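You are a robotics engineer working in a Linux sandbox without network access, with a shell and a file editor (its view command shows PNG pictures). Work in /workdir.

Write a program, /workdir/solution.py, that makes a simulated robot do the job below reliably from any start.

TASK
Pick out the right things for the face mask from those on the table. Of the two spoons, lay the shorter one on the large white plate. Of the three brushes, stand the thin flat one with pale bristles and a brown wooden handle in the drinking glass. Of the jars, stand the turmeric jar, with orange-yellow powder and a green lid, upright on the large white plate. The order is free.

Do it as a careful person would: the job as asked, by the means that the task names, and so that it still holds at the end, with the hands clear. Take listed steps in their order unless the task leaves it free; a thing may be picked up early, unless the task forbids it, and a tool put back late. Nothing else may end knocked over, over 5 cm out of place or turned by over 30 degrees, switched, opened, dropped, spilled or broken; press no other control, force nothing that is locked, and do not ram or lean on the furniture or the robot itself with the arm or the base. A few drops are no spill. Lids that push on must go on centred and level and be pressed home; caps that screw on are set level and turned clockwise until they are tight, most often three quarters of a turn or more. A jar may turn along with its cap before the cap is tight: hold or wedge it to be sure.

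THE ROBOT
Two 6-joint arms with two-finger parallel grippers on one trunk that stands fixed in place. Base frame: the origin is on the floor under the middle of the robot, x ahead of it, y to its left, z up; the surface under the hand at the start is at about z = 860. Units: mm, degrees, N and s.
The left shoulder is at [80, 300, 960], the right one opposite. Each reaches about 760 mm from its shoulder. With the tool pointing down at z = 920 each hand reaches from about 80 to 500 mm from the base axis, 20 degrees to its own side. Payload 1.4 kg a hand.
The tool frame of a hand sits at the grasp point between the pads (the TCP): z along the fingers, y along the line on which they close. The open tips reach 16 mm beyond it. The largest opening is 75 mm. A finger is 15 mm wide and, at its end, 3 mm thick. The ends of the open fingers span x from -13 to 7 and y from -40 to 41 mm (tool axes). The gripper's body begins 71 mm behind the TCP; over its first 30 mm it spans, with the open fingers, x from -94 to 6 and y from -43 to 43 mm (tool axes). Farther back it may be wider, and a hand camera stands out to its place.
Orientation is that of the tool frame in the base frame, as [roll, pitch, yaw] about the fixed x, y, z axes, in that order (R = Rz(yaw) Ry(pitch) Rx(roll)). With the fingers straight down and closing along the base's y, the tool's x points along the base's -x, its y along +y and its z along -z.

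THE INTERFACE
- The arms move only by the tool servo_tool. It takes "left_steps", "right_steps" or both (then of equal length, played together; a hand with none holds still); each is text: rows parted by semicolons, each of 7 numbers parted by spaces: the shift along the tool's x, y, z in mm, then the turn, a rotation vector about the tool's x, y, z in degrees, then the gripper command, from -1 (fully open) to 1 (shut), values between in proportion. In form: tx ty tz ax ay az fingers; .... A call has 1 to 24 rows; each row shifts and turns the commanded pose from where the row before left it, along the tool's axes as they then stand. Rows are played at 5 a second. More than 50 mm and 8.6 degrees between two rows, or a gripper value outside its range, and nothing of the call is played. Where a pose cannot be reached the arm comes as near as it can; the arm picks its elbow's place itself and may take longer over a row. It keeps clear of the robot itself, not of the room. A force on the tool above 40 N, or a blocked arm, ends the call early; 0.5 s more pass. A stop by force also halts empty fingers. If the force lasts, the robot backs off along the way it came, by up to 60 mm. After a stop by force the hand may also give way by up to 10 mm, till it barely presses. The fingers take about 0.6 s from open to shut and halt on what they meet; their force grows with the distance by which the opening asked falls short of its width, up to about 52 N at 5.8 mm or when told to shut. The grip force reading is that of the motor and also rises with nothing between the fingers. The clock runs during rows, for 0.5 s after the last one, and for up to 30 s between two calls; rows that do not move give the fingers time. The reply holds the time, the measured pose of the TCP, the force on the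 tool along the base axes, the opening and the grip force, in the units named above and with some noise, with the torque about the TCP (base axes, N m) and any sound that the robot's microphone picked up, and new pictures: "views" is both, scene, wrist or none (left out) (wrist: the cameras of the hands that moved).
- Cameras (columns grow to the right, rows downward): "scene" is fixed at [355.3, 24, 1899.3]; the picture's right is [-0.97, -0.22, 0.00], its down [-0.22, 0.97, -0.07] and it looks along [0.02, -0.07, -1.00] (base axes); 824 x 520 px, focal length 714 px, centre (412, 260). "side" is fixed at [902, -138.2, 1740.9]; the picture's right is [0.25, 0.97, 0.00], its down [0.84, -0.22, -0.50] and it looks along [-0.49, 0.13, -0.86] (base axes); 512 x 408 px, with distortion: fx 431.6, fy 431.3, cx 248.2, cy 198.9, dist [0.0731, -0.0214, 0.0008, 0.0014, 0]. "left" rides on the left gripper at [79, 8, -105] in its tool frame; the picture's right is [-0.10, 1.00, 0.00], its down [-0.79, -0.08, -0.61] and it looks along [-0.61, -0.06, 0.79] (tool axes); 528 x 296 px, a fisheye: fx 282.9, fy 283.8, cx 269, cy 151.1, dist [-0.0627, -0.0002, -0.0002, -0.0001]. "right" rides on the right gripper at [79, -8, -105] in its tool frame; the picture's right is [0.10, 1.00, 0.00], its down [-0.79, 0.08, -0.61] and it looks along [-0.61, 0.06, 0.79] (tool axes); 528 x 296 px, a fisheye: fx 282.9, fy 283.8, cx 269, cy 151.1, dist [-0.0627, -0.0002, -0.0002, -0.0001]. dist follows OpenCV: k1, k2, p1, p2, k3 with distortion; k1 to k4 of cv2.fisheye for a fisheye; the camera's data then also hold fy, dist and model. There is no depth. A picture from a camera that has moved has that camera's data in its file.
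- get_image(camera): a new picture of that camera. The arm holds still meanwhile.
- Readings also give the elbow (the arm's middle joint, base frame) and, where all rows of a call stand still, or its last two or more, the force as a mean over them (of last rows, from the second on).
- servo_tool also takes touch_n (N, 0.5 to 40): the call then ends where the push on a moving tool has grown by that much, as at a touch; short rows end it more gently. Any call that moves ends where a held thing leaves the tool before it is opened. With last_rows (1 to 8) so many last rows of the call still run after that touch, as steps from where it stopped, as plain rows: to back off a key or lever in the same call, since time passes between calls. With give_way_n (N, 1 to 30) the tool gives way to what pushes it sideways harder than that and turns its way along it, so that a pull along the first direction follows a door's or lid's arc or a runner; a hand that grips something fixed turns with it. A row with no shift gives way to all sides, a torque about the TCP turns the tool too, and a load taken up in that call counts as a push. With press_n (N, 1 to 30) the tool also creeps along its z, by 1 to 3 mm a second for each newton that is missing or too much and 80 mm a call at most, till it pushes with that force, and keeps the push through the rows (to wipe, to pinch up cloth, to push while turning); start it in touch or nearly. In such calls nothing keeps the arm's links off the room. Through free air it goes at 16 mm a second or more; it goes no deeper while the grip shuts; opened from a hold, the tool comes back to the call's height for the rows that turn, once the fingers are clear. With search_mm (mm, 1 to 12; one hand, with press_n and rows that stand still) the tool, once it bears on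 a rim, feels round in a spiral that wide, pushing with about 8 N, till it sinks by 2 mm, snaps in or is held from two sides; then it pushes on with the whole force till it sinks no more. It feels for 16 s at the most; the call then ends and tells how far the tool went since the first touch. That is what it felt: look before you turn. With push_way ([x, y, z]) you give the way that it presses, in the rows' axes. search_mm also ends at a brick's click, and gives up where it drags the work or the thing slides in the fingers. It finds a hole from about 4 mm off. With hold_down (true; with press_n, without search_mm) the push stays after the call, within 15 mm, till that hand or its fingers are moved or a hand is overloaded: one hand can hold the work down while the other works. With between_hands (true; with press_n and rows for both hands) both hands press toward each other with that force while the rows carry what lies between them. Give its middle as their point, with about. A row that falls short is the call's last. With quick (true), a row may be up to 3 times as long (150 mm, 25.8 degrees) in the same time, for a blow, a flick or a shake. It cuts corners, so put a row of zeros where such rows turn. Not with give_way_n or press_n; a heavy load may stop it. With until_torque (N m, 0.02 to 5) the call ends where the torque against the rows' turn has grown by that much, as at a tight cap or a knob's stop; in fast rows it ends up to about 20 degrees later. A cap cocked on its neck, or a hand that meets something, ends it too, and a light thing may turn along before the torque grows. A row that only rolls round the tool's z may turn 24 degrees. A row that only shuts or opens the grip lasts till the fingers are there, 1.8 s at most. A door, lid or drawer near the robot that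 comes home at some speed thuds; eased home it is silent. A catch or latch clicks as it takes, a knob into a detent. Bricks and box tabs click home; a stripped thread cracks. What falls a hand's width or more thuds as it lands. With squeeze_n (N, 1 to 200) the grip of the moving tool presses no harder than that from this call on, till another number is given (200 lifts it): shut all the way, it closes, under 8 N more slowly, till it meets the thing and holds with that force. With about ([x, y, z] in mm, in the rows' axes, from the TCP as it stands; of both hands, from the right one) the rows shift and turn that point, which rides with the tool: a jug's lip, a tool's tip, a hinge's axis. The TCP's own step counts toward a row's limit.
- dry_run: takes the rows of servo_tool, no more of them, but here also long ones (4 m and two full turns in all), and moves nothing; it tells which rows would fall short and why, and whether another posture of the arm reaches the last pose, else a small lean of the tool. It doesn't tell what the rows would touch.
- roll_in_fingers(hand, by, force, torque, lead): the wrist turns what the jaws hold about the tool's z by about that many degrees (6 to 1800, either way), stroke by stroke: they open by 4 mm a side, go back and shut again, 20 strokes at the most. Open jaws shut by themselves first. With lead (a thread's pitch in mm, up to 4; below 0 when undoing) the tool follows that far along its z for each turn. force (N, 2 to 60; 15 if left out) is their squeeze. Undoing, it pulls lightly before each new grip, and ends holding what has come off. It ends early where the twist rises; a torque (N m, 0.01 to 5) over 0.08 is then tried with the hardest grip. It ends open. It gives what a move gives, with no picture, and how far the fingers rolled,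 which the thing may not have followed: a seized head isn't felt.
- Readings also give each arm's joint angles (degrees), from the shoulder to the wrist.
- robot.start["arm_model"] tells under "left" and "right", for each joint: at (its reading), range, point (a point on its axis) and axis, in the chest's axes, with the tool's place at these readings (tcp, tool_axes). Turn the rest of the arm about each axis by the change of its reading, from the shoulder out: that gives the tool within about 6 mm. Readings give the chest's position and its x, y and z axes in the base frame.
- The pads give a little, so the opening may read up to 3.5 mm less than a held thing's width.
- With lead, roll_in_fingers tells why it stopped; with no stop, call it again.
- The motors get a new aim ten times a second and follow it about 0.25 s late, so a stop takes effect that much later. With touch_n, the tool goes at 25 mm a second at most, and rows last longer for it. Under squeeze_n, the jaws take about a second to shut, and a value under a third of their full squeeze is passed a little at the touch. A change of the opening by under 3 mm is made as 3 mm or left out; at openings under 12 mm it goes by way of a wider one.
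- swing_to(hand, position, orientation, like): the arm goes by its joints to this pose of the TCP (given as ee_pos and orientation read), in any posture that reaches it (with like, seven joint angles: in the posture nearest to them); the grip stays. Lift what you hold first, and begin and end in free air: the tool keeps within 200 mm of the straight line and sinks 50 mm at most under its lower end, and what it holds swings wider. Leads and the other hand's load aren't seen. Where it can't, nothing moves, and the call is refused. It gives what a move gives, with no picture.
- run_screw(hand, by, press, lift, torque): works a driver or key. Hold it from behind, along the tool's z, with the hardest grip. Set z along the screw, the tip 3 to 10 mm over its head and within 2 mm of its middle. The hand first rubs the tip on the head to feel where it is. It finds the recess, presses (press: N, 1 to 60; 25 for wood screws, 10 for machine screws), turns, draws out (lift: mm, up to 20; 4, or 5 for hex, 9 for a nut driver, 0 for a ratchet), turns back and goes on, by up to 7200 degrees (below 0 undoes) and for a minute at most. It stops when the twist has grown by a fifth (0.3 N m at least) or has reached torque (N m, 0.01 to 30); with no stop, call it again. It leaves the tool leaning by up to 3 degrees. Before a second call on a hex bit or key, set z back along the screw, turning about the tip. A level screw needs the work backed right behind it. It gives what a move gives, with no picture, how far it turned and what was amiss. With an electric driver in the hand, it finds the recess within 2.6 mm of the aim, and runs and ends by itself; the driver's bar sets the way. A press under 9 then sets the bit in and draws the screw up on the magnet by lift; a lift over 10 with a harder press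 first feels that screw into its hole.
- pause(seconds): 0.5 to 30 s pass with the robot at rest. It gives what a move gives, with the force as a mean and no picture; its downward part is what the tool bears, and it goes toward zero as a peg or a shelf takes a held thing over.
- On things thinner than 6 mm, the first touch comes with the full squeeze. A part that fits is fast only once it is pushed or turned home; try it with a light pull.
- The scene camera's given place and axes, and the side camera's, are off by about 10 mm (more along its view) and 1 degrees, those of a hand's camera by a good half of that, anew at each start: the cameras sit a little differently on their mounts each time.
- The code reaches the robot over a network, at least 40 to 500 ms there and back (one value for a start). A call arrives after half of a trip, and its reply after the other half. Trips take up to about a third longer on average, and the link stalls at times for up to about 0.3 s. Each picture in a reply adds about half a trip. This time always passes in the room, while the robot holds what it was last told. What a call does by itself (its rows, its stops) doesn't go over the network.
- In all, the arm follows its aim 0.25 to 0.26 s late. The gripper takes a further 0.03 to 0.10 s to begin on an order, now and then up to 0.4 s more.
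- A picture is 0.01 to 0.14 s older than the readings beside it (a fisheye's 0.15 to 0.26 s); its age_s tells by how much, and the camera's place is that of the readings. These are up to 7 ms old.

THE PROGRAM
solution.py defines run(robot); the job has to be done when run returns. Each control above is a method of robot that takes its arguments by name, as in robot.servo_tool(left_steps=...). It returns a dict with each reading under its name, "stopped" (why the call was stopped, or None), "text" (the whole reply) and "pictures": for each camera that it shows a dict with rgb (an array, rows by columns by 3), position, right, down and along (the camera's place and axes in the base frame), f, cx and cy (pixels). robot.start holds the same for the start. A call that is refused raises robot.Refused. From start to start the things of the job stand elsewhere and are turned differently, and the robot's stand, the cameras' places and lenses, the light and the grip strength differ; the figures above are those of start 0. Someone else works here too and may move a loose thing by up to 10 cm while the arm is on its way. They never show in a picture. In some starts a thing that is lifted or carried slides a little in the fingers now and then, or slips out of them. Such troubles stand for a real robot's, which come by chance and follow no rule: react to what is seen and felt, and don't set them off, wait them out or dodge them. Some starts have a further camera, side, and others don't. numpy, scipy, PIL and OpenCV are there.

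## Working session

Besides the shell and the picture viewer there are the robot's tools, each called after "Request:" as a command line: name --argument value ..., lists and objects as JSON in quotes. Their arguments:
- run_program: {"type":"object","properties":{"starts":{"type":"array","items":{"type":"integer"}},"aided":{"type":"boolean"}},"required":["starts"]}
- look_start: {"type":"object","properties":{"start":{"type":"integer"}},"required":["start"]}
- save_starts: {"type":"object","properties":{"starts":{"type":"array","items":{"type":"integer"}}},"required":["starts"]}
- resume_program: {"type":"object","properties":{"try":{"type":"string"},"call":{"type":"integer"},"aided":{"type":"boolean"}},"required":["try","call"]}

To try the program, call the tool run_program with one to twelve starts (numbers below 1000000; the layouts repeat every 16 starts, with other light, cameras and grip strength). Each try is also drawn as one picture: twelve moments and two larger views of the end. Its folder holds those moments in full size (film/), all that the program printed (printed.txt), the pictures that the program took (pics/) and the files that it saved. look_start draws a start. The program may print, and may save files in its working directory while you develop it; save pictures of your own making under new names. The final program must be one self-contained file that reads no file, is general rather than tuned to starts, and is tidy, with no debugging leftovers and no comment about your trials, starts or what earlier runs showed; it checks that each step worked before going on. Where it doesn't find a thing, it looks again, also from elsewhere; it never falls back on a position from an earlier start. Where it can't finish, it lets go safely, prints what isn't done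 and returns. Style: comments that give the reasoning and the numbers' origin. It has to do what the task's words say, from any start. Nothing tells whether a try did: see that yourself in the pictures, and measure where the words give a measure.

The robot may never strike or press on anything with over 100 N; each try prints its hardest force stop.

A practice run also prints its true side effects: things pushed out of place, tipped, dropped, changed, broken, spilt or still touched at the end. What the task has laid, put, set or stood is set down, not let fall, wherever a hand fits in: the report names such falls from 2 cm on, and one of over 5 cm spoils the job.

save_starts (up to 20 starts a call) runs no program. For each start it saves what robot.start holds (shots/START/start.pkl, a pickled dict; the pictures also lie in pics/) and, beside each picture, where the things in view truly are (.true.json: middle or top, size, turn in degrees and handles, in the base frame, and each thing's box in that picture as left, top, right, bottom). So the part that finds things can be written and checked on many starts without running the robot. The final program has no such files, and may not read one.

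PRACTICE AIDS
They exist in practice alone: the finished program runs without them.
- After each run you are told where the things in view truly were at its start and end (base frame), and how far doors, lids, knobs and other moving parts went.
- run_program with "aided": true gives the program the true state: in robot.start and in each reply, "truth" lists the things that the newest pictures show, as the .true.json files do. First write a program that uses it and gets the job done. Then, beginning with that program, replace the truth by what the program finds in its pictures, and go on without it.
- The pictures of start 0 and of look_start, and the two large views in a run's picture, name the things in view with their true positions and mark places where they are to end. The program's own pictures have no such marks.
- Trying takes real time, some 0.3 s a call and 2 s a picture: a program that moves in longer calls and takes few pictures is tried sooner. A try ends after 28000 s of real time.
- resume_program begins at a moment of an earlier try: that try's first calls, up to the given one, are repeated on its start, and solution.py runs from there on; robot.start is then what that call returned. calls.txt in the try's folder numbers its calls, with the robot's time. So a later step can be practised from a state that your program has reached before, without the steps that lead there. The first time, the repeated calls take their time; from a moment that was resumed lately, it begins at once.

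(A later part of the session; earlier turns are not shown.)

```bash
cd /workdir; cat dev/src/20_vision.py
```

```text
# ---------------------------------------------------------------------------------- cameras
class Camera:
    """A picture with its lens. `pose` has the picture's right, down and along as its axes;
    `shown` marks the pixels that show the room, not the lens's black corners or the fingers."""

    def __init__(self, picture):
        self.rgb = np.asarray(picture["rgb"], np.float32)
        self.pose = shift(picture["position"])
        u, _, vt = np.linalg.svd(np.transpose([picture[k] for k in ("right", "down", "along")]))
        self.pose[:3, :3] = u @ vt
        self.focal = np.array([picture["f"], picture.get("fy", picture["f"])])
        self.centre = np.array([picture["cx"], picture["cy"]]) - 0.5
        self.fisheye = picture.get("model") == "fisheye"
        self.dist = np.array(picture.get("dist", np.zeros(5)), float)
        self.shown = np.ones(self.rgb.shape[:2], np.float32)
        if self.fisheye:
            rows, columns = np.indices(self.shown.shape)
            self.shown[np.hypot(columns - self.centre[0], rows - self.centre[1]) > 266] = 0

    def project(self, points):
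        """Pixels of points; those outside the lens's field come far outside the picture."""
        local, k = carry(inv(self.pose), points), self.dist
        across = np.hypot(local[..., 0], local[..., 1]) + 1e-9
        angle = np.arctan2(across, local[..., 2])
        if self.fisheye:
            seen = angle < 1.6
            bent = np.polyval([*k[3::-1], 1], angle ** 2) * angle
            xy = local[..., :2] * (bent / across)[..., None]
        else:
            seen = angle < 0.95
            xy = local[..., :2] / np.maximum(local[..., 2:], 1)
            x, y, r2 = xy[..., 0], xy[..., 1], (xy ** 2).sum(-1)
            xy = xy * np.polyval([k[4], k[1], k[0], 1], r2)[..., None] + np.stack(
                [2 * k[2] * x * y + k[3] * (r2 + 2 * x * x),
                 k[2] * (r2 + 2 * y * y) + 2 * k[3] * x * y], -1)
        return np.where(seen[..., None], xy * self.focal + self.centre, -1e4)

    def silhouette(self, bodies):
        """A mask of convex bodies, each given by points on it."""
        return fill(self.shown.shape, [self.project(body) for body in bodies])

    def hide(self, T, balls):
        """Take what lies behind these balls, placed at T, as not shown."""
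        centres = carry(T, balls[:, :3])
        sizes = balls[:, 3] * self.focal[0] / norm(centres - self.pose[:3, 3])
        for pixel, size in zip(self.project(centres), sizes):
            cv2.circle(self.shown, (int(pixel[0]), int(pixel[1])), int(size), 0, -1)

    def balanced(self):
        """The picture with its bright parts, mostly the white table, made white."""
        grey = self.rgb.mean(-1)[::4, ::4]
        low, high = np.percentile(grey, [60, 90])
        return self.rgb / (self.rgb[::4, ::4][(grey >= low) & (grey <= high)].mean(0) + 1)


def fill(shape, outlines):
    """A mask of the convex hulls of sets of pixels, placed to 1/16 pixel."""
    mask = np.zeros(shape, np.uint8)
    for pixels in outlines:
        pixels = pixels[pixels[:, 0] > -5e3]
        if len(pixels) > 2:
            cv2.fillConvexPoly(mask, cv2.convexHull((16 * pixels).astype(np.int32)), 1, shift=4)
    return mask


def sample(image, pixels):
    """An image's values at pixels (column, row), interpolated; 0 outside it."""
    flat = np.asarray(pixels, np.float32).reshape(-1, 2)
    table = np.resize(flat, (len(flat) // 1024 + 1, 1024, 2))       # remap wants two axes
    values = cv2.remap(image.astype(np.float32, copy=False), table, None, cv2.INTER_LINEAR)
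    return values.reshape(-1, *image.shape[2:])[:len(flat)].reshape(
        np.shape(pixels)[:-1] + image.shape[2:])


def disc(radius):
    return cv2.getStructuringElement(cv2.MORPH_ELLIPSE, (2 * max(1, int(round(radius))) + 1,) * 2)


def blur(image, sigma):
    return cv2.GaussianBlur(image, (0, 0), sigma)


def ramp(value, low, high):
    """0 at `low`, 1 at `high`: a soft threshold."""
    return np.clip((value - low) / (high - low), 0, 1).astype(np.float32)


def circle(radius, z, count=32):
    a = np.arange(count) * 2 * np.pi / count
    return np.column_stack([radius * np.cos(a), radius * np.sin(a), z + 0 * a])


def climb(score, start, steps, halvings):
    """Pattern search for the best values near `start`. `score` takes rows of values."""
    moves = np.column_stack(grid(*[[0, -1, 1]] * len(start))) * steps
    best = np.array(start, float)
    for _ in range(halvings + 1):
        for _ in range(12):
            scores = score(best + moves)
            best = best + moves[scores.argmax()]
            if scores.argmax() == 0:
                break
        moves = moves / 2
    return best, scores.max()


# ------------------------------------------------------------------------ the hand's camera
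def finger_bodies(opening):
    """The fingers and their rail as convex bodies in tool axes, from their outline in the
    hand's camera: at each z, the x of the back edge and the thickness."""
    outline = [(16, -4, 2), (4, -15, 3.3), (-12, -26, 6.8), (-30, -37, 14), (-50, -46, 22),
               (-68, -52, 21)]
    cuts = [[(6 if z > 10 else 7, 0, z), (6 if z > 10 else 7, thick, z), (back, 0, z)]
            for z, back, thick in outline]
    bodies = [(np.array(a + b) + [0, opening / 2, 0]) * [1, side, 1]
              for a, b in zip(cuts, cuts[1:]) for side in (1, -1)]
    return bodies + [np.column_stack(grid([-40.0, 11.0], np.linspace(-46, 46, 5), [-65.0, -80.0]))]


def fit_mount(looks):
    """How far the hand's camera sits from its given place (up to 13 mm on each tool axis), from
    where the black fingers show. Several looks outvote dark things behind the fingers."""
    darks = []
    for camera, _, _ in looks:
        grey = camera.rgb.mean(-1)[:230]            # the rail, below that, is modelled too roughly
        black, white = np.percentile(grey[120:, 130:400], [6, 70])
        darks.append(2 * ramp(grey, 0.5 * (black + white), 0.8 * black + 0.2 * white) - 1)

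    def score(offsets):
        return np.array([sum(
            dark[camera.silhouette([carry(pose, body - offset)
                                    for body in finger_bodies(opening)[:-1]])[:230] > 0].sum()
            for dark, (camera, pose, opening) in zip(darks, looks)) for offset in offsets])

    return np.clip(climb(score, np.zeros(3), 4.0, 3)[0], -20, 20)


# ------------------------------------------------------------------------ maps of the table
class Map:
    """A picture laid out on a level plane, with what tells the things apart. Colours are taken
    relative to the bright ground round each point, which cancels the camera's exposure and
    colour cast, and soft shadows too."""

    def __init__(self, camera, low, high, step, table=TABLE, close=False):
        self.camera, self.low, self.step, self.table = camera, np.array(low, float), step, table
        x, y = np.meshgrid(np.arange(low[0], high[0], step), np.arange(low[1], high[1], step))
        self.points = np.stack([x, y, 0 * x + table + 5], -1)
        pixels = camera.project(self.points)
        self.valid = (sample(camera.shown, pixels) > 0.99).astype(np.float32)
        self.rgb = sample(camera.rgb, pixels) * self.valid[..., None] + 1
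        ratio = self.rgb / self.ground(24)          # wider than a spoon's bowl
        red, green, blue = np.moveaxis(ratio, -1, 0)
        self.dark = (1 - ratio.mean(-1)) * self.valid
        # The wood reads 0.3 to 0.5 less in blue than in red, with green halfway; in the pink
        # brush, green is the lowest.
        warm = (red - blue) / (red + 0.1) * self.valid
        green_share = (green - blue) / np.maximum(red - blue, 0.01)
        self.wood = (ramp(warm, 0.10, 0.26) * ramp(red, 0.25, 0.45)
                     * ramp(green_share, 0.15, 0.35) * ramp(green_share, 0.95, 0.75))
        # The bristles are only a faint cream, and the ferrule may be all glare but its outline.
        self.odd = ramp(blur(np.maximum(self.dark, 2 * warm), 3 / step), 0.03, 0.13) * self.valid
        # Across a thing's outline the brightness changes by 3 % a mm or more, in a shadow by 1 %.
        self.shade = np.log(self.rgb.mean(-1))
        self.sharp = (np.hypot(*np.gradient(blur(self.shade, 1.0))) / step
                      * cv2.erode(self.valid, disc(4)))
        # Steel mirrors the dark room, with highlights that the closing fills; shadows are paler.
        # From close by it may be all glare but its outline. Unlike a make-up brush, it has
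        # hardly any colour.
        filled = cv2.morphologyEx(self.dark, cv2.MORPH_CLOSE, disc(3.5 / step))
        self.steel = ramp(filled, 0.10, 0.36)
        if close:
            outlined = cv2.morphologyEx(self.sharp, cv2.MORPH_CLOSE, disc(6 / step))
            self.steel = np.maximum(self.steel, ramp(cv2.erode(outlined, disc(1.5 / step)), 0.02, 0.06))
        self.steel *= ramp(blur(warm, 3 / step), 0.33, 0.23) * self.valid
        self.bulky = 1 - (self.rgb / self.ground(70)).min(-1)     # also shows wide things
        self.solid = np.maximum(ramp(filled, 0.25, 0.45), ramp(self.bulky, 0.5, 0.65)) * self.valid

    def ground(self, radius):
        """The colour left when all darker things narrower than twice the radius are taken away."""
        coarse = cv2.resize(self.rgb, None, fx=self.step / 4, fy=self.step / 4,
                            interpolation=cv2.INTER_AREA)
        closed = cv2.morphologyEx(cv2.medianBlur(coarse, 3), cv2.MORPH_CLOSE, disc(radius / 4))
        return cv2.resize(blur(closed, 0.8), self.valid.shape[::-1])

    def pixels(self, points):
        """Where points at any height show in the map."""
        eye = self.camera.pose[:3, 3]
        along = (self.table + 5 - eye[2]) / np.minimum(points[..., 2:] - eye[2], -1)
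        return (eye[:2] + along * (points[..., :2] - eye[:2]) - self.low) / self.step

    def under(self, pixels, height):
        """The places on the table of points that show at these pixels and are this high."""
        eye = self.camera.pose[:3, 3]
        along = (self.table + height - eye[2]) / (self.table + 5 - eye[2])
        return eye[:2] + along * (self.low + self.step * np.asarray(pixels) - eye[:2])

    def poses(self, values):
        """Poses on the table from rows of x, y and heading."""
        return shift(values[..., 0], values[..., 1], self.table) @ turn(2, values[..., 2])


def peaks(image, count, apart):
    """Pixels of the highest values, no two of them nearer than `apart`."""
    image, found = image.copy(), []
    for _ in range(count):
        found.append(cv2.minMaxLoc(image)[3])
        cv2.circle(image, found[-1], int(apart), float(image.min()), -1)
    return found


# -------------------------------------------------------------------- the spoon and the brush
def patch(xs, ys, z):
    return np.column_stack(grid(xs, ys, [z]))


def oval(a, b, z):
    return circle(1, 0, 16) * [a, b, 0] + [46.5, 0, z]


# Parts of each shape: points, the feature looked for there, and its weight. A part with a
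# negative weight lies beside or beyond the thing, where the feature must not be: this is what
# tells the teaspoon (140 mm, bowl 47 x 29) from the long spoon (195 mm, bowl 65 x 40).
SHAPES = {
    "spoon": [(np.vstack([oval(19, 10.5, 7), oval(9, 5, 5)[::2]]), "steel", 0.45),
              (patch(np.linspace(-22, 20, 10), [0], 9), "steel", 0.25),
              (patch(np.linspace(-66, -28, 6), [-2, 2], 5), "steel", 0.30),
              (np.delete(oval(30, 21, 7), [7, 8, 9], 0), "solid", -1.0),
              (patch(np.linspace(-66, 14, 7), [-11, 11], 6), "solid", -0.6),
              (patch([4, 9, 14], [-6, 6], 9), "solid", -0.3),
              (patch(np.linspace(-98, -78, 4), [-2, 2], 2), "solid", -0.5)],
    "brush": [(patch(np.linspace(-26, 25, 8), [-2.5, 0, 2.5], 4), "wood", 0.45),
              (patch(np.linspace(-78, -32, 8), [-1.3, 1.3], 4), "wood", 0.35),
              (np.vstack([patch([34, 42], [-4, 4], 3), patch([54, 64, 74], [-6, 0, 6], 3)]),
               "odd", 0.20),
              (patch([31, 35, 39, 43], [-2, 2], 4), "wood", -0.3),
              (patch(np.linspace(-76, 24, 8), [-8.5, 8.5], 4), "wood", -0.8),
              (patch([-85, -90, -95], [-2, 2], 4), "wood", -0.2),
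              (patch([-62, -70, -78], [-4.2, 4.2], 4), "wood", -0.15),
              (patch([42, 54, 64, 74], [-26, 26], 3), "odd", -0.1),
              (patch([-94, -106, -118, -130], [-5, 5], 3), "odd", -0.1)],
    "handle's end": [(patch(np.linspace(-79, -49, 11), [-1, 1], 4), "wood", 1.0),
                     (patch(np.linspace(-100, -84, 6), [-2, 2], 4), "wood", -1.0),
                     (patch(np.linspace(-79, -49, 4), [-8, 8], 4), "wood", -1.0)],
}
# A point of the shape, and the feature that has to show there.
ANCHORS = {"spoon": ([46.5, 0, 0], "steel"), "brush": ([-26.0, 0, 0], "wood")}


def shape_score(view, name, poses, doubt):
    """1 for a thing that is all there, 0 and less for none. Hidden parts count for nothing,
    but hidden surroundings count against the thing by the share `doubt`."""
    total = 0
    for points, feature, weight in SHAPES[name]:
        pixels = view.pixels(carry(poses, points))
        present, shown = (sample(a, pixels).mean(-1) for a in (getattr(view, feature), view.valid))
        total = total + weight * (2 * present - shown if weight > 0
                                  else present + doubt * (1 - shown))
    return total


def find_flat(view, name, near=None, within=np.inf):
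    """The best fit of the spoon or the brush, as (pose, score); with `near`, the best one at
    most so far from that pose. In glare the brush's ends look alike, so it counts as pointing
    the other way than `near` only if that fits clearly better."""
    anchor, feature = ANCHORS[name]
    core = blur(getattr(view, feature), (6 if name == "spoon" else 1.5) / view.step)
    every = max(1, int(round((4 if name == "spoon" else 3) / view.step)))
    seeds = view.points[::every, ::every][core[::every, ::every] > 0.55][:, :2]
    if near is not None:
        seeds = seeds[norm(seeds - carry(near, anchor)[:2]) < within]
    if not len(seeds):
        return None, -1.0
    seeds = seeds[::1 + len(seeds) // 2500]

    def poses(values):
        return view.poses(values) @ shift(-np.array(anchor))

    def score(values):
        if near is None:
            return shape_score(view, name, poses(values), 0.5)
        turned = 1 - np.cos(np.radians(values[:, 2] - yaw_of(near)))
        return shape_score(view, name, poses(values), 0.0) - 0.08 * turned

    i, heading = grid(np.arange(len(seeds)), np.arange(0, 360, 4.0))
    values = np.column_stack([seeds[i], heading])
    scores = np.concatenate([score(part) for part in np.array_split(values, 1 + len(i) // 20000)])
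    fits = []
    for _ in range(4):
        start = values[scores.argmax()]
        fits.append(climb(score, start, np.array([2.0, 2.0, 2.0]), 2))
        scores[(norm(values[:, :2] - start[:2]) < 30)
               & (np.cos(np.radians(values[:, 2] - start[2])) > 0.8)] = -9
    best, quality = max(fits, key=lambda fit: fit[1])
    return poses(best), quality


def brush_poses(view, tips, directions):
    """Poses of the brush from its tip and direction, with its flat side to the camera."""
    x = unit(directions)
    y = unit(np.cross(view.camera.pose[:3, 3] - tips, x))
    T = shift(tips)
    T[..., :3, :3] = np.stack([x, y, np.cross(x, y)], -1)
    return T @ shift(-BRUSH_TIP)


def find_standing_brush(view, glass):
    """The best fit with the tip on the glass's floor and the shaft on its rim: (pose, score)."""
    def poses(values):
        tips = glass[:3, 3] + np.column_stack([values[:, :2], 0 * values[:, 0] + GLASS_FLOOR])
        rims = carry(glass @ turn(2, values[:, 2]), [GLASS_RADIUS - 5, 0, GLASS_RIM])
        return brush_poses(view, tips, rims - tips)

    def score(values):
        return shape_score(view, "brush", poses(values), 0.0) - ramp(norm(values[:, :2]), 36, 44)

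    values = np.column_stack(grid(*[np.arange(-36, 37, 4.0)] * 2, np.arange(0, 360, 8.0)))
    best, quality = climb(score, values[score(values).argmax()], np.array([2.0, 2.0, 4.0]), 1)
    return poses(best[None])[0], quality


def find_held_tip(view, T):
    """How far, sideways, the tip of the brush in the hand is from where it would be at the
    pose T: (shift, score)."""
    def score(values):
        tips = carry(T, BRUSH_TIP) + np.column_stack([values[:, :2], 0 * values[:, 0]])
        poses = brush_poses(view, tips, T[:3, 0] + values[:, 2:] * across)
        return shape_score(view, "handle's end", poses, 0.0)

    across = brush_poses(view, carry(T, BRUSH_TIP), T[:3, 0])[:3, 1]
    values = np.column_stack(grid(*[np.arange(-44, 45, 2.0)] * 2, np.linspace(-0.2, 0.2, 5)))
    best, quality = climb(score, values[score(values).argmax()], np.array([1.0, 1.0, 0.05]), 1)
    return np.array([*best[:2], 0.0]), quality


# ------------------------------------------------------------------- the plate and the glass
def ring_search(view, image, radius, height, score):
    """The best level ring, as (pose, score). `image` shows where its line may be; the likeliest
    places are then judged by `score(centres, radii)`, with 4 % allowed on the size."""
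    centre = view.points[0, 0] + [0, 0, height - 5]
    size = norm(view.pixels(centre + [radius, 0, 0]) - view.pixels(centre))
    offsets = np.indices((2 * int(size) + 7,) * 2) - (int(size) + 3)
    kernel = np.exp(-0.5 * ((np.hypot(*offsets) - size) / (1 + size / 60)) ** 2).astype(np.float32)
    votes = cv2.filter2D(image, -1, kernel / kernel.sum(), borderType=cv2.BORDER_CONSTANT)

    def judged(values):
        centres = np.column_stack([values[:, :2], 0 * values[:, 0] + view.table + height])
        return score(centres, values[:, 2]) - ramp(np.abs(values[:, 2] / radius - 1), 0.04, 0.1)

    best, quality = max((climb(judged, [*view.under(peak, height), radius],
                               np.array([2.0, 2.0, 1.0]), 2) for peak in peaks(votes, 8, size / 3)),
                        key=lambda fit: fit[1])
    return shift(*best[:2], view.table), quality


def round_samples(view, image, centres, radii):
    return sample(image, view.pixels(centres[:, None] + radii[:, None, None] * circle(1, 0, 72)))


def find_plate(view):
    """The rim is a bright ring between the shadow under it and the shade of its inner slope."""
    shade = blur(view.shade, 0.6 / view.step)
    ridge = shade - cv2.morphologyEx(shade, cv2.MORPH_OPEN, disc(6 / view.step))
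    inside = cv2.erode(view.valid, disc(8 / view.step))

    def score(centres, radii):
        rim, outer, inner = (round_samples(view, shade, centres, radii + d) for d in (0, 5, -5))
        return ((ramp(rim - outer, 0, 0.10) + ramp(rim - inner, 0, 0.06)) / 2
                * round_samples(view, inside, centres, radii)).mean(-1)

    return ring_search(view, ramp(ridge, 0.01, 0.06) * inside, PLATE_RADIUS - 2.5, PLATE_RIM, score)


def find_glass(view):
    """From above, little shows of the glass but its rim: a thin dark ring, clear on both sides."""
    shade = view.shade
    furrow = cv2.morphologyEx(shade, cv2.MORPH_CLOSE, disc(4 / view.step)) - shade
    inside = cv2.erode(view.valid, disc(6 / view.step))

    def score(centres, radii):
        rim, outer, inner = (round_samples(view, shade, centres, radii + d) for d in (0, 4, -4))
        return (ramp(np.minimum(outer, inner) - rim, 0.02, 0.16)
                * round_samples(view, inside, centres, radii)).mean(-1)

    return ring_search(view, ramp(furrow, 0.04, 0.2) * inside, GLASS_RADIUS, GLASS_RIM, score)


# ---------------------------------------------------------------------------------- the jar
LID_MIDDLE = np.array([0.0, 0.0, JAR_TOP - LID_HEIGHT / 2])
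LID = np.vstack([circle(LID_RADIUS, JAR_TOP), circle(LID_RADIUS, JAR_TOP - LID_HEIGHT)])
POWDER = np.vstack([circle(26.4, 4), circle(26.4, 35)])


def find_jar(camera, near=None, within=np.inf, close=False):
    """The jar with the green lid and the orange powder, upright or, after a mishap, on its
    side, as (pose, score); with `near`, the best fit at most so far from that pose."""
    red, green, blue = np.moveaxis(camera.balanced(), -1, 0)
    # The lid's green stands 0.2 to 0.5 above its red and blue, that of the clay jar's lid 0.1.
    # The powder's blue is 0.5 to 0.7 below its red, the label's 0.2.
    lid = ramp((green - np.maximum(red, blue)) / (green + 0.05), 0.10, 0.18) * camera.shown
    powder = (ramp((red - blue) / (red + 0.05), 0.28, 0.44) * camera.shown
              * ramp((green - blue) / np.maximum(red - blue, 0.01), 0.2, 0.35) * (red > green))
    # From close by, in the hand's shadow, the lid's side is all but black.
    black = close * ramp(green, 0.3, 0.2) * (green > 0.9 * red) * camera.shown
    for_lid = 2 * np.maximum(lid, black) - camera.shown
    # The label may hide most of the powder, so what isn't orange counts less against a fit.
    for_powder = 2 * powder - (0.7 if close else 0.4) * camera.shown
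    eye = camera.pose[:3, 3]

    def total(image, mask):
        return cv2.mean(image, mask)[0] * cv2.countNonZero(mask)

    def masks(T):
        top = camera.silhouette([carry(T, LID)])
        return top, camera.silhouette([carry(T, POWDER)]) & ~top

    def pixels_right(T):
        top, body = masks(T)
        return total(for_lid, top) + total(for_powder, body)

    def judge(T):
        """How fully the lid's outline is green, and no more than that, and the powder's orange.
        Seen from straight above the lid hides the powder, which then counts for nothing."""
        top, body = masks(T)
        around = camera.silhouette([carry(T, (LID - LID_MIDDLE) * [1.4, 1.4, 1.5] + LID_MIDDLE)])
        return ((pixels_right(T) - total(lid, around & ~top))
                / (total(camera.shown, top) + 0.5 * total(camera.shown, body) + 200))

    def seeds(height, lifts):
        """The places where a lid at that height would show green within and none around."""
        x, y, z = grid(np.arange(240, 800, 6.0), np.arange(-620, 620, 6.0), height + lifts)
        centres = np.column_stack([x, y, z])
        if near is not None:
            centres = centres[norm(centres - carry(near, LID_MIDDLE)) < within]
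        centres = centres[sample(lid, camera.project(centres)) > 0.5]
        across = unit(np.cross(centres - eye, UP + [1e-3, 0, 0]))
        upward = np.cross(across, unit(centres - eye))
        inner, outer = (sum(sample(lid, camera.project(centres + way))
                            for way in (a * across, -a * across, b * upward, -b * upward))
                        for a, b in ((20, 5), (34, 34)))
        rank, found = inner - outer - np.abs(centres[:, 2] - height) / 50, []
        while len(found) < 3 and len(rank) and rank.max() > 1:
            found.append(centres[rank.argmax()])
            rank[norm(centres - found[-1]) < 50] = -9
        return found

    def upright(seed):
        """Search along the line of sight and across it. From afar the outlines say little of
        the height, so leaving the table's costs a pixel at 2 mm; from close by, their
        thousands of pixels outweigh that."""
        ray = unit(seed - 45 * UP - eye)
        across = unit(np.cross(ray, UP + [1e-3, 0, 0]))
        axes = np.array([2 * ray, across, np.cross(across, ray)])

        def score(rows):
            return np.array([pixels_right(shift(foot)) - (foot[2] - TABLE) ** 2 / 4
                             for foot in seed - LID_MIDDLE + rows @ axes])

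        return shift(seed - LID_MIDDLE + climb(score, np.zeros(3), 4.0, 2)[0] @ axes)

    def lying(seed):
        def pose(row):
            return (shift(row[0], row[1], TABLE + JAR_RADIUS - 1) @ turn(2, row[2])
                    @ turn(1, 90) @ shift(-LID_MIDDLE))

        def score(rows):
            return np.array([pixels_right(pose(row)) for row in rows])

        rows = np.column_stack(grid(seed[:1], seed[1:2], np.arange(0, 360, 15.0)))
        return pose(climb(score, rows[score(rows).argmax()], 4.0, 2)[0])

    # From close by the lid may be out of the picture, so the place expected is a seed too.
    starts = seeds(TABLE + LID_MIDDLE[2], np.array([-14.0, 0, 14]))
    poses = [upright(seed) for seed in starts + ([] if near is None else [carry(near, LID_MIDDLE)])]
    if max(map(judge, poses), default=0) < 0.9:
        poses += [lying(seed) for seed in seeds(TABLE + JAR_RADIUS, np.zeros(1))]
    poses = [T for T in poses if near is None or norm(carry(T, [0, 0, 45]) - carry(near, [0, 0, 45])) < within]
    # On its side the jar shows all its powder, so that such a fit has to score higher.
    return max(((T, judge(T) - 0.4 * (T[2, 2] < 0.7)) for T in poses),
               key=lambda fit: fit[1], default=(None, -1.0))


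# ------------------------------------------------------------- the table and what else is on it
def find_edge(view):
    """A pose on the table's front edge with x pointing onto the table, or None. It is the
    farthest straight line that is all along brighter beyond than before."""
    x, heading = grid(np.arange(210, 480, 3.0), np.arange(-10, 10.1, 1.0))
    poses = shift(x, 0, TABLE) @ turn(2, heading)
    before, beyond = (view.pixels(carry(poses, patch([d], np.arange(-500, 501, 10.0), 0)))
                      for d in (-7, 7))
    shown = sample(view.valid, before) * sample(view.valid, beyond)
    steps = ramp(sample(view.shade, beyond) - sample(view.shade, before), 0.03, 0.15)
    scores = (steps * shown).sum(-1) / (shown.sum(-1) + 5)
    return poses[(scores + x / 1000).argmax()] if scores.max() > 0.55 else None


def find_clutter(view, free, shaded):
    """Posts that cover whatever has an outline where `free` says that no known thing is; where
    it is `shaded`, a faint outline is a shadow's. One picture doesn't tell heights: what is as
    thin as a handle, or is the head on one, is taken as low, what is as wide as a jar as high."""
    marks = ((view.sharp > 0.016) | (view.solid > 0.5)) & free
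    marks = cv2.morphologyEx(marks.astype(np.uint8), cv2.MORPH_CLOSE, disc(5 / view.step))
    count, labels = cv2.connectedComponents(marks)
    posts = []
    for blob in (labels == k for k in range(1, count)):
        faint = view.solid[blob].mean() < 0.15
        if blob.sum() * view.step ** 2 < 150 or (faint and shaded[blob].mean() > 0.6):
            continue
        # Of a glass bowl or a white thing only parts of the outline show: fill their hull.
        pixels = np.argwhere(blob)[:, ::-1]
        covered = fill(blob.shape, [pixels]) if faint else binary_fill_holes(blob)
        depth = cv2.distanceTransform((covered & free).astype(np.uint8), cv2.DIST_L2, 5)
        while depth.max() * view.step > 4 and len(posts) < 200:
            _, size, _, pixel = cv2.minMaxLoc(depth)
            radius = size * view.step
            on_handle = radius < 33 and norm(pixels - pixel).max() * view.step > 125
            height = 20 + (18 if on_handle else 80) * ramp(radius, 17, 30)
            # What shows of a high thing may be its foot or its top.
            posts += [[*view.under(pixel, z), 0, radius, TABLE + height]
                      for z in ((5, height) if height > 50 else (5,))]
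            cv2.circle(depth, pixel, int(size + 8 / view.step), 0, -1)
    return np.array(posts).reshape(-1, 5)
```

```bash
cd /workdir/dev; cat calls.py; cat hook_log.py; python3 calls.py 017_start20 55 80 jar 2>&1 | cut -c1-220
```

```text
"""calls.py RUN a b : calls numbered as in dbg.txt"""
import sys,pickle,numpy as np
np.set_printoptions(suppress=True,precision=1)
start,log=pickle.load(open(f'/workdir/runs/{sys.argv[1]}/log.pkl','rb')); a,b=int(sys.argv[2]),int(sys.argv[3]); c=0
want=sys.argv[4] if len(sys.argv)>4 else None
for n,k,r in log:
    if n=='tag':
        if a<=c<=b: print('   TAG',k['tag'],k['name'])
        continue
    c+=1
    if not a<=c<=b: continue
    tr=' '.join(f"T{t['centre']} y{t['yaw']:.0f} t{t['tilt']}" for t in r.get('truth',[]) if want and want in t['name'])
    if n!='servo_tool': print(c,n,k,tr); continue
    s='left' if 'left_steps' in k else 'right'; rows=np.array([[float(v) for v in x.split()] for x in k[s+'_steps'].split(';')])
    print(c,s[0],f"t{r['t']:.1f} n{len(rows)} d{rows[:,:3].sum(0)} g{rows[-1,6]:.2f} pos{np.array(r[s+'_ee_pos'])} F{np.array(r[s+'_ft_force'])} op {r[s+'_opening']} {r[s+'_gripper_force']}",(r['stopped'] or '')[:50],tr)
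# ---- development hook: log every call
import pickle as _pickle, traceback as _tb
class _Rec:
    def __init__(s,robot): s._r=robot; s.start=robot.start; s.Refused=robot.Refused; s.log=[]; s.truth={}; s._t(robot.start)
    def _t(s,r):
        for t in r.get('truth',[]):
            if 'centre' in t: s.truth[t['name'] if t['name'] not in('lid','makeup brush') else (t['name'],t['centre'][0]>680)]=t
    def __getattr__(s,n):
        def f(**k):
            r=getattr(s._r,n)(**k); s._t(r); s.log.append((n,k,{a:b for a,b in r.items() if a!='text' or r['stopped']}))
            if 'heard' in r['text'] or 'sound' in r['text']: print('   [call',len(s.log),[l for l in r['text'].split('\n') if 'heard' in l or 'sound' in l],']')
            return r
        return f
_run0=run
def run(robot):
    rec=_Rec(robot); global REC; REC=rec; np.set_printoptions(suppress=True,precision=1)
    try: _run0(rec)
    finally: _pickle.dump((robot.start,rec.log),open('log.pkl','wb'))
_dbg=open('dbg.txt','w')
import builtins as _b
def print(*a,**k): _b.print(*a,**k,file=_dbg,flush=True)
55 l t107.5 n5 d[-23.1  -0.3  79.1] g-1.00 pos[416.9 -14.5 942.4] F[ 0.  -0.9  1.8] op 74.6 0.1  T[445.0, -41.0, 906.0] y-167 t0 T[800.0, -200.0, 906.0] y-90 t0
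56 l t108.9 n3 d[4.  1.  4.5] g-1.00 pos[417.8 -14.  936.4] F[ 0.7 -0.4  3. ] op 74.6 0.1  T[445.0, -41.0, 906.0] y-167 t0 T[800.0, -200.0, 906.0] y-90 t0
57 get_image {'camera': 'left'} T[445.0, -41.0, 906.0] y-167 t0 T[800.0, -200.0, 906.0] y-90 t0
   TAG locate jar
58 l t112.6 n8 d[-5.1 -1.3 52.2] g-1.00 pos[445.8 -39.4 897.9] F[-3.   2.9 -0.4] op 74.6 0.1  T[445.0, -41.0, 906.0] y-167 t0 T[800.0, -200.0, 906.0] y-90 t0
59 l t114.1 n3 d[-4.6  0.7  0.6] g-1.00 pos[450.7 -43.1 903.6] F[-4.2  2.8 -1.1] op 74.6 0.0  T[445.0, -41.0, 906.0] y-167 t0 T[800.0, -200.0, 906.0] y-90 t0
60 l t115.5 n3 d[3.8 0.4 0.1] g-1.00 pos[450.3 -43.  903.1] F[ 0.6 -0.4  1.5] op 74.6 0.1  T[445.0, -41.0, 906.0] y-167 t0 T[800.0, -200.0, 906.0] y-90 t0
61 l t117.0 n3 d[3.1 0.6 0. ] g-1.00 pos[447.7 -40.4 897.1] F[ 1.2 -0.9  0.4] op 74.6 0.2  T[445.0, -41.0, 906.0] y-167 t0 T[800.0, -200.0, 906.0] y-90 t0
62 get_image {'camera': 'left'} T[445.0, -41.0, 906.0] y-167 t0 T[800.0, -200.0, 906.0] y-90 t0
   TAG locate jar
   TAG off jar
   TAG offset jar
63 l t120.5 n7 d[0. 0. 0.] g1.00 pos[448.1 -39.9 897.1] F[-0.5  0.1  0.3] op 61.1 51.1  T[443.0, -43.0, 907.0] y-167 t0 T[800.0, -200.0, 906.0] y-90 t0
   TAG grip jar
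64 l t122.5 n6 d[-18.3  -8.6 -31. ] g1.00 pos[429.2 -32.1 907.2] F[ 1.5 -0.5 -4.5] op 60.8 50.3  T[426.0, -34.0, 915.0] y-167 t4 T[800.0, -200.0, 906.0] y-90 t0
65 l t124.2 n4 d[-12.3  -1.2  -5. ] g1.00 pos[432.6 -36.4 921.7] F[-0.2 -0.6 -4.2] op 60.8 50.6  T[429.0, -39.0, 930.0] y-167 t4 T[800.0, -200.0, 906.0] y-90 t0
66 l t125.6 n3 d[-10.2  -0.4  -3. ] g1.00 pos[436.  -39.9 934.9] F[-2.6  2.4 -4.7] op 60.8 50.8  T[433.0, -42.0, 943.0] y-167 t3 T[800.0, -200.0, 906.0] y-90 t0
67 l t127.5 n5 d[-18.9  38.9  -6. ] g1.00 pos[465.7 -17.9 958.3] F[-3.3  2.2 -2.8] op 60.8 50.7  T[461.0, -22.0, 967.0] y-163 t5 T[800.0, -200.0, 906.0] y-90 t0
68 l t129.4 n5 d[-15.3  40.5  11.6] g1.00 pos[505.1   2.5 960.8] F[-5.4  3.2 -3.7] op 60.8 50.6  T[501.0, -2.0, 970.0] y-159 t4 T[800.0, -200.0, 906.0] y-90 t0
69 l t131.4 n5 d[-13.4  41.1  11.5] g1.00 pos[546.   25.4 975.4] F[-1.1  0.5  0.7] op 0.0 35.7 stopped in row 5 (left hand): the held thing left  T[499.0, 98.0, 891.0] y-164 t90 T[800.0, -200.0, 906.0] y-90 t0
   TAG setback jar
70 l t133.7 n7 d[-21.1   0.1 -66.3] g1.00 pos[ 518.8   40.5 1027.1] F[-0.6  0.3 -3.3] op 0.0 35.3  T[499.0, 98.0, 891.0] y-164 t90 T[800.0, -200.0, 906.0] y-90 t0
71 l t138.2 n18 d[ 183.5  489.9 -158.9] g1.00 pos[ 258.9  519.7 1045.9] F[-2.1 -2.8 -2.7] op 0.0 35.7  T[499.0, 98.0, 891.0] y-164 t90
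72 get_image {'camera': 'scene'} T[499.0, 98.0, 891.0] y-164 t90
   TAG survey None
   TAG plan jar
73 l t145.7 n15 d[ 294.8 -216.6  132.7] g-1.00 pos[ 433.3  141.5 1003.9] F[0.6 0.9 2. ] op 74.9 0.1  T[499.0, 98.0, 891.0] y-164 t90
74 get_image {'camera': 'left'} T[499.0, 98.0, 891.0] y-164 t90
   TAG locate jar
   TAG setback jar
75 l t148.5 n4 d[0. 0. 0.] g-1.00 pos[ 433.2  141.4 1003.8] F[-0.5  1.5  1.9] op 74.9 0.0  T[499.0, 98.0, 891.0] y-164 t90
76 l t150.8 n7 d[ 15.6  -9.6 -66.1] g-1.00 pos[ 415.8  161.  1058.9] F[-2.5 -2.3 -3.6] op 74.9 0.1  T[499.0, 98.0, 891.0] y-164 t90
77 l t154.6 n15 d[-284.8  203.5  -83. ] g-1.00 pos[ 261.8  515.  1041.6] F[-0.1 -2.3 -1.6] op 74.9 0.0  T[499.0, 98.0, 891.0] y-164 t90
78 get_image {'camera': 'scene'} T[499.0, 98.0, 891.0] y-164 t90
   TAG survey None
   TAG plan jar
79 l t162.2 n15 d[ 293.4 -219.6  129.8] g-1.00 pos[ 432.6  139.7 1003.9] F[1.6 1.1 1.4] op 74.9 0.1  T[499.0, 98.0, 891.0] y-164 t90
80 get_image {'camera': 'left'} T[499.0, 98.0, 891.0] y-164 t90
   TAG locate jar
   TAG setback jar
```

```bash
cd /workdir; ls runs/017_start20; cut -c1-200 runs/017_start20/dbg.txt | head -120
```

```text
calls.txt
dbg.txt
film
film.png
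log.pkl
pics
printed.txt
solution.py
   note plate [0.97] [667.  93. 860.]
   note glass [1.0] [ 628. -102.  860.]
   note jar [0.87] [451. -28. 857.]
   note spoon [0.99] [430. 212. 860.]
   note brush [0.98, -0.4] [ 463. -219.  860.]
  5 t11 survey p[667.  93.] g[ 628. -102.] j[451. -28.] s[430. 212.] b[ 463. -219.]
  5 t11 plan spoon left cost 0.27 lean 10 direct
  7 t18 locate spoon q0.98 [414.  200.2 860. ] y-84 d[-15.9 -12.3   0. ] TRUE [418. 194. 867.] y-86 t0
  9 t20 locate spoon q-1.00 None TRUE [430.  97. 867.] y-85 t0
  9 t20 setback spoon the spoon is not where it was at [400.5 199.4 917.8] op 38.0
   note plate [0.96] [667.  92. 860.]
   note glass [1.0] [ 628. -102.  860.]
   note jar [0.87] [451. -28. 857.]
   note spoon [0.96, -0.8] [441. 108. 860.]
   note brush [0.98, 1.18, -0.4] [ 462. -218.  860.]
 13 t31 survey p[667.  92.] g[ 628. -102.] j[451. -28.] s[441. 108.] b[ 462. -218.]
 13 t31 plan spoon left cost 0.27 lean 20 direct
 15 t38 locate spoon q1.00 [426.9 103.3 860. ] y-81 d[-13.8  -4.6   0. ] TRUE [430.  97. 867.] y-85 t0
 17 t41 locate spoon q0.79 [425.7 100.5 860. ] y-83 d[-1.2 -2.8  0. ] TRUE [430.  97. 867.] y-85 t0
 28 t55 locate spoon q0.90 [427.3 109.3 861.5] y-83 d[1.8 7.7 1.5] TRUE [430.  97. 867.] y-85 t0
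 28 t55 off spoon [ 3.4 -1.9 -0. ]
 28 t55 offset spoon [-13.  -3.   0.]
 29 t61 grip spoon 4.9 F11.0 offset [-12.8  -2.9]
 34 t69 goal plate q0.67 [652.5  89.2 860. ] y0 d[-1.3 -0.1  0. ] TRUE [654.  83. 871.] y81 t0
 46 t85 down spoon True rest [684.7  84.8 872.6] y-96 miss [ 2.9 -1.  -6.8] op 4.9 TRUE [681.  77. 878.] y-93 t83
   note plate [0.97] [654.  88. 860.]
   note glass [1.0] [ 616. -105.  860.]
   note jar [0.88] [438. -31. 855.]
   note spoon [0.98, 1.18] [694.  82. 860.]
   note brush [0.98, 1.18, -0.4] [ 450. -222.  860.]
 52 t99 survey p[654.  88.] g[ 616. -105.] j[438. -31.] sD[694.  82.] b[ 450. -222.]
 52 t99 plan jar left cost 0.04 lean 46 direct
 54 t104 locate jar q0.81 [448.2 -39.4 850.2] y0 d[10.  -8.8 -9.8] TRUE [445. -41. 906.] y-167 t0
 57 t109 locate jar q0.67 [449.  -41.2 852.8] y0 d[ 0.8 -1.8  2.6] TRUE [445. -41. 906.] y-167 t0
 62 t117 locate jar q0.92 [448.3 -39.1 856.1] y0 d[-0.7  2.1  3.3] TRUE [445. -41. 906.] y-167 t0
 62 t117 off jar [-0.7 -1.3 -7. ]
 62 t117 offset jar [ -3. -11.  -0.]
 63 t120 grip jar 61.1 F51.1 offset [-7.7 -7.1]
 69 t131 setback jar stopped in row 5 (left hand): the held thing left the tool; the commanded pose is now the measured one at [546.   25.4 975.4] op 0.0
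   note plate [0.95] [659.  84. 860.]
   note glass [1.0] [ 621. -109.  860.]
   note jar [1.11] [516.  61. 890.]
   note spoon [0.99, 1.19] [699.  79. 860.]
   note brush [0.98, 1.18, -0.4] [ 454. -225.  860.]
 72 t138 survey p[659.  84.] g[ 621. -109.] j[516.  61.] sD[699.  79.] b[ 454. -225.]
 72 t138 plan jar left cost 1.57 lean 54 direct
 74 t146 locate jar q1.11 [509.1  52.4 890. ] y109 d[-6.5 -8.6  0. ] TRUE [499.  98. 891.] y-164 t90
 74 t146 setback jar the jar has to be taken another way at [ 433.3  141.5 1003.9] op 74.9
   note plate [0.96] [659.  84. 860.]
   note glass [1.0] [ 621. -109.  860.]
   note jar [1.11] [516.  61. 890.]
   note spoon [1.0, 1.2] [699.  80. 860.]
   note brush [0.98, 1.18, -0.4] [ 454. -225.  860.]
 78 t155 survey p[659.  84.] g[ 621. -109.] j[516.  61.] sD[699.  80.] b[ 454. -225.]
 78 t155 plan jar left cost 1.57 lean 54 direct
 80 t162 locate jar q1.14 [509.1  52.4 890. ] y109 d[-6.5 -8.6  0. ] TRUE [499.  98. 891.] y-164 t90
 80 t162 setback jar the jar has to be taken another way at [ 432.6  139.7 1003.9] op 74.9
   note plate [0.96] [659.  84. 860.]
   note glass [1.0] [ 621. -109.  860.]
   note jar [1.12] [514.  60. 890.]
   note spoon [0.99, 1.19] [699.  79. 860.]
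   note brush [0.98, 1.18, -0.4] [ 454. -225.  860.]
 84 t171 survey p[659.  84.] g[ 621. -109.] j[514.  60.] sD[699.  79.] b[ 454. -225.]
 84 t171 plan jar left cost 1.11 lean 50 direct
 86 t179 locate jar q1.32 [509.7  51.9 890. ] y108 d[-4.  -8.3  0. ] TRUE [499.  98. 891.] y-164 t90
 86 t179 setback jar the jar has to be taken another way at [ 460.1  122.3 1004. ] op 74.9
   note plate [0.95] [659.  84. 860.]
   note glass [1.0] [ 621. -109.  860.]
   note jar [1.12] [514.  60. 890.]
   note spoon [0.99, 1.19] [699.  79. 860.]
   note brush [0.98, 1.18, -0.4] [ 455. -226.  860.]
 90 t188 survey p[659.  84.] g[ 621. -109.] j[514.  60.] sD[699.  79.] b[ 455. -226.]
 90 t188 plan jar left cost 1.11 lean 50 direct
 92 t196 locate jar q1.29 [509.7  51.9 890. ] y108 d[-4.  -8.3  0. ] TRUE [499.  98. 891.] y-164 t90
 92 t196 setback jar the jar has to be taken another way at [ 462.7  121.4 1004.8] op 74.9
   note plate [0.96] [659.  84. 860.]
   note glass [1.0] [ 621. -109.  860.]
   note jar [1.12] [514.  60. 890.]
   note spoon [0.99, 1.19] [699.  79. 860.]
   note brush [0.98, 1.18, -0.4] [ 455. -226.  860.]
 96 t205 survey p[659.  84.] g[ 621. -109.] j[514.  60.] sD[699.  79.] b[ 455. -226.]
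 96 t205 plan jar left cost 1.11 lean 50 direct
 98 t212 locate jar q1.30 [509.7  50.9 890. ] y108 d[-4.  -9.3  0. ] TRUE [499.  98. 891.] y-164 t90
 98 t212 setback jar the jar has to be taken another way at [ 460.9  121.8 1005.2] op 74.9
   note plate [0.96] [659.  84. 860.]
   note glass [1.0] [ 621. -109.  860.]
   note jar [1.12] [514.  60. 890.]
   note spoon [0.99, 1.19] [699.  79. 860.]
   note brush [0.98, 1.18, -0.4] [ 454. -225.  860.]
102 t222 survey p[659.  84.] g[ 621. -109.] j[514.  60.] sD[699.  79.] b[ 454. -225.]
102 t222 plan jar left cost 1.11 lean 50 direct
104 t229 locate jar q1.30 [509.7  51.9 890. ] y108 d[-4.  -8.3  0. ] TRUE [499.  98. 891.] y-164 t90
104 t229 setback jar the jar has to be taken another way at [ 459.5  122.2 1004.2] op 74.9
   note plate [0.94] [659.  84. 860.]
   note glass [1.0] [ 621. -109.  860.]
   note jar [1.12] [516.  61. 890.]
   note spoon [0.99, 1.19] [699.  79. 860.]
   note brush [0.98, 1.18, -0.4] [ 455. -226.  860.]
108 t239 survey p[659.  84.] g[ 621. -109.] j[516.  61.] sD[699.  79.] b[ 455. -226.]
108 t239 plan jar left cost 1.57 lean 54 direct
110 t246 locate jar q1.16 [509.1  52.4 890. ] y109 d[-6.5 -8.6  0. ] TRUE [499.  98. 891.] y-164 t90
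110 t246 setback jar the jar has to be taken another way at [ 437.1  137.7 1006.9] op 74.9
   note plate [0.95] [659.  84. 860.]
   note glass [1.0] [ 621. -109.  860.]
   note jar [1.11] [516.  61. 890.]
   note spoon [0.99, 1.19] [699.  79. 860.]
   note brush [0.98, 1.18, -0.4] [ 455. -226.  860.]
114 t255 survey p[659.  84.] g[ 621. -109.] j[516.  61.] sD[699.  79.] b[ 455. -226.]
114 t255 plan brush right cost 0.37 lean -15 direct
117 t264 locate brush q0.98 [ 458.1 -221.8  860. ] y128 d[3.3 3.8 0. ] TRUE [ 458. -227.  864.] y129 t0
119 t267 locate brush q0.69 [ 455.2 -224.   860. ] y130 d[-2.7 -2.1  0. ] TRUE [ 458. -227.  864.] y129 t0
129 t279 locate brush q0.65 [ 455.8 -225.8  863. ] y129 d[ 0.6 -1.8  3. ] TRUE [ 458. -227.  864.] y129 t0
129 t279 off brush [ 2.3 -1.3 -0. ]
129 t279 offset brush [-7. -7.  0.]
130 t283 grip brush 6.0 F51.1 offset [-7.4 -7.2]
135 t294 goal glass q0.71 [ 620.6 -109.1  860. ] y0 d[-0.3 -0.5  0. ] TRUE [ 621. -109.  906.] y6 t0
135 t294 tip brush q0.96 [ 2. -8.  0.] TRUE [ 634. -100. 1042.] y57 t85
147 t311 down brush True rest [626.3 -95.5 951.1] y60 miss [1.4 0.8 7.3] op 6.0 TRUE [630. -97. 952.] y64 t87
   note plate [0.95] [659.  84. 860.]
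   note glass [0.94] [ 621. -109.  860.]
```

View /workdir/runs/017_start20/film.png

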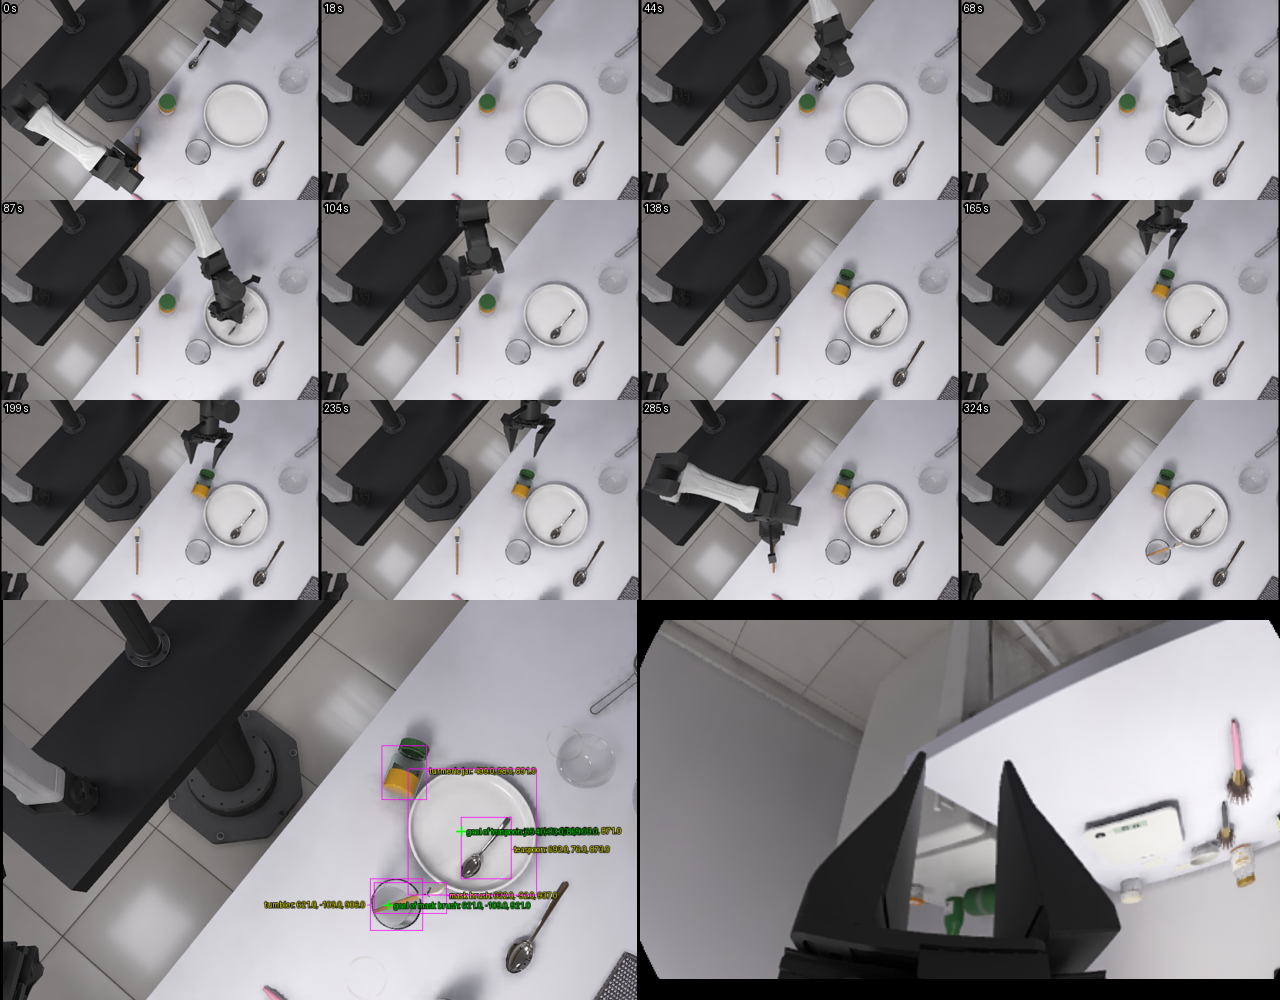

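```bash
cd /workdir; cat runs/017_start20/printed.txt; sed -n 60,75p runs/017_start20/calls.txt | cut -c1-260; ls runs/017_start20/pics | head -50
```

```text
60 115.5 s servo_tool
61 117.0 s servo_tool
62 117.3 s get_image
63 120.5 s servo_tool
64 122.5 s servo_tool
65 124.2 s servo_tool
66 125.6 s servo_tool
67 127.5 s servo_tool
68 129.4 s servo_tool
69 131.4 s servo_tool
70 133.7 s servo_tool
71 138.2 s servo_tool
72 138.5 s get_image
73 145.7 s servo_tool
74 146.0 s get_image
75 148.5 s servo_tool
000_left.json
000_left.png
000_right.json
000_right.png
000_scene.json
000_scene.png
000_side.json
000_side.png
007_scene.json
007_scene.png
010_left.json
010_left.png
012_left.json
012_left.png
018_scene.json
018_scene.png
021_left.json
021_left.png
023_left.json
023_left.png
036_left.json
036_left.png
045_scene.json
045_scene.png
068_scene.json
068_scene.png
071_left.json
071_left.png
074_left.json
074_left.png
080_left.json
080_left.png
093_scene.json
093_scene.png
095_left.json
095_left.png
101_scene.json
101_scene.png
103_left.json
103_left.png
108_scene.json
108_scene.png
110_left.json
110_left.png
115_scene.json
115_scene.png
117_left.json
117_left.png
122_scene.json
122_scene.png
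```

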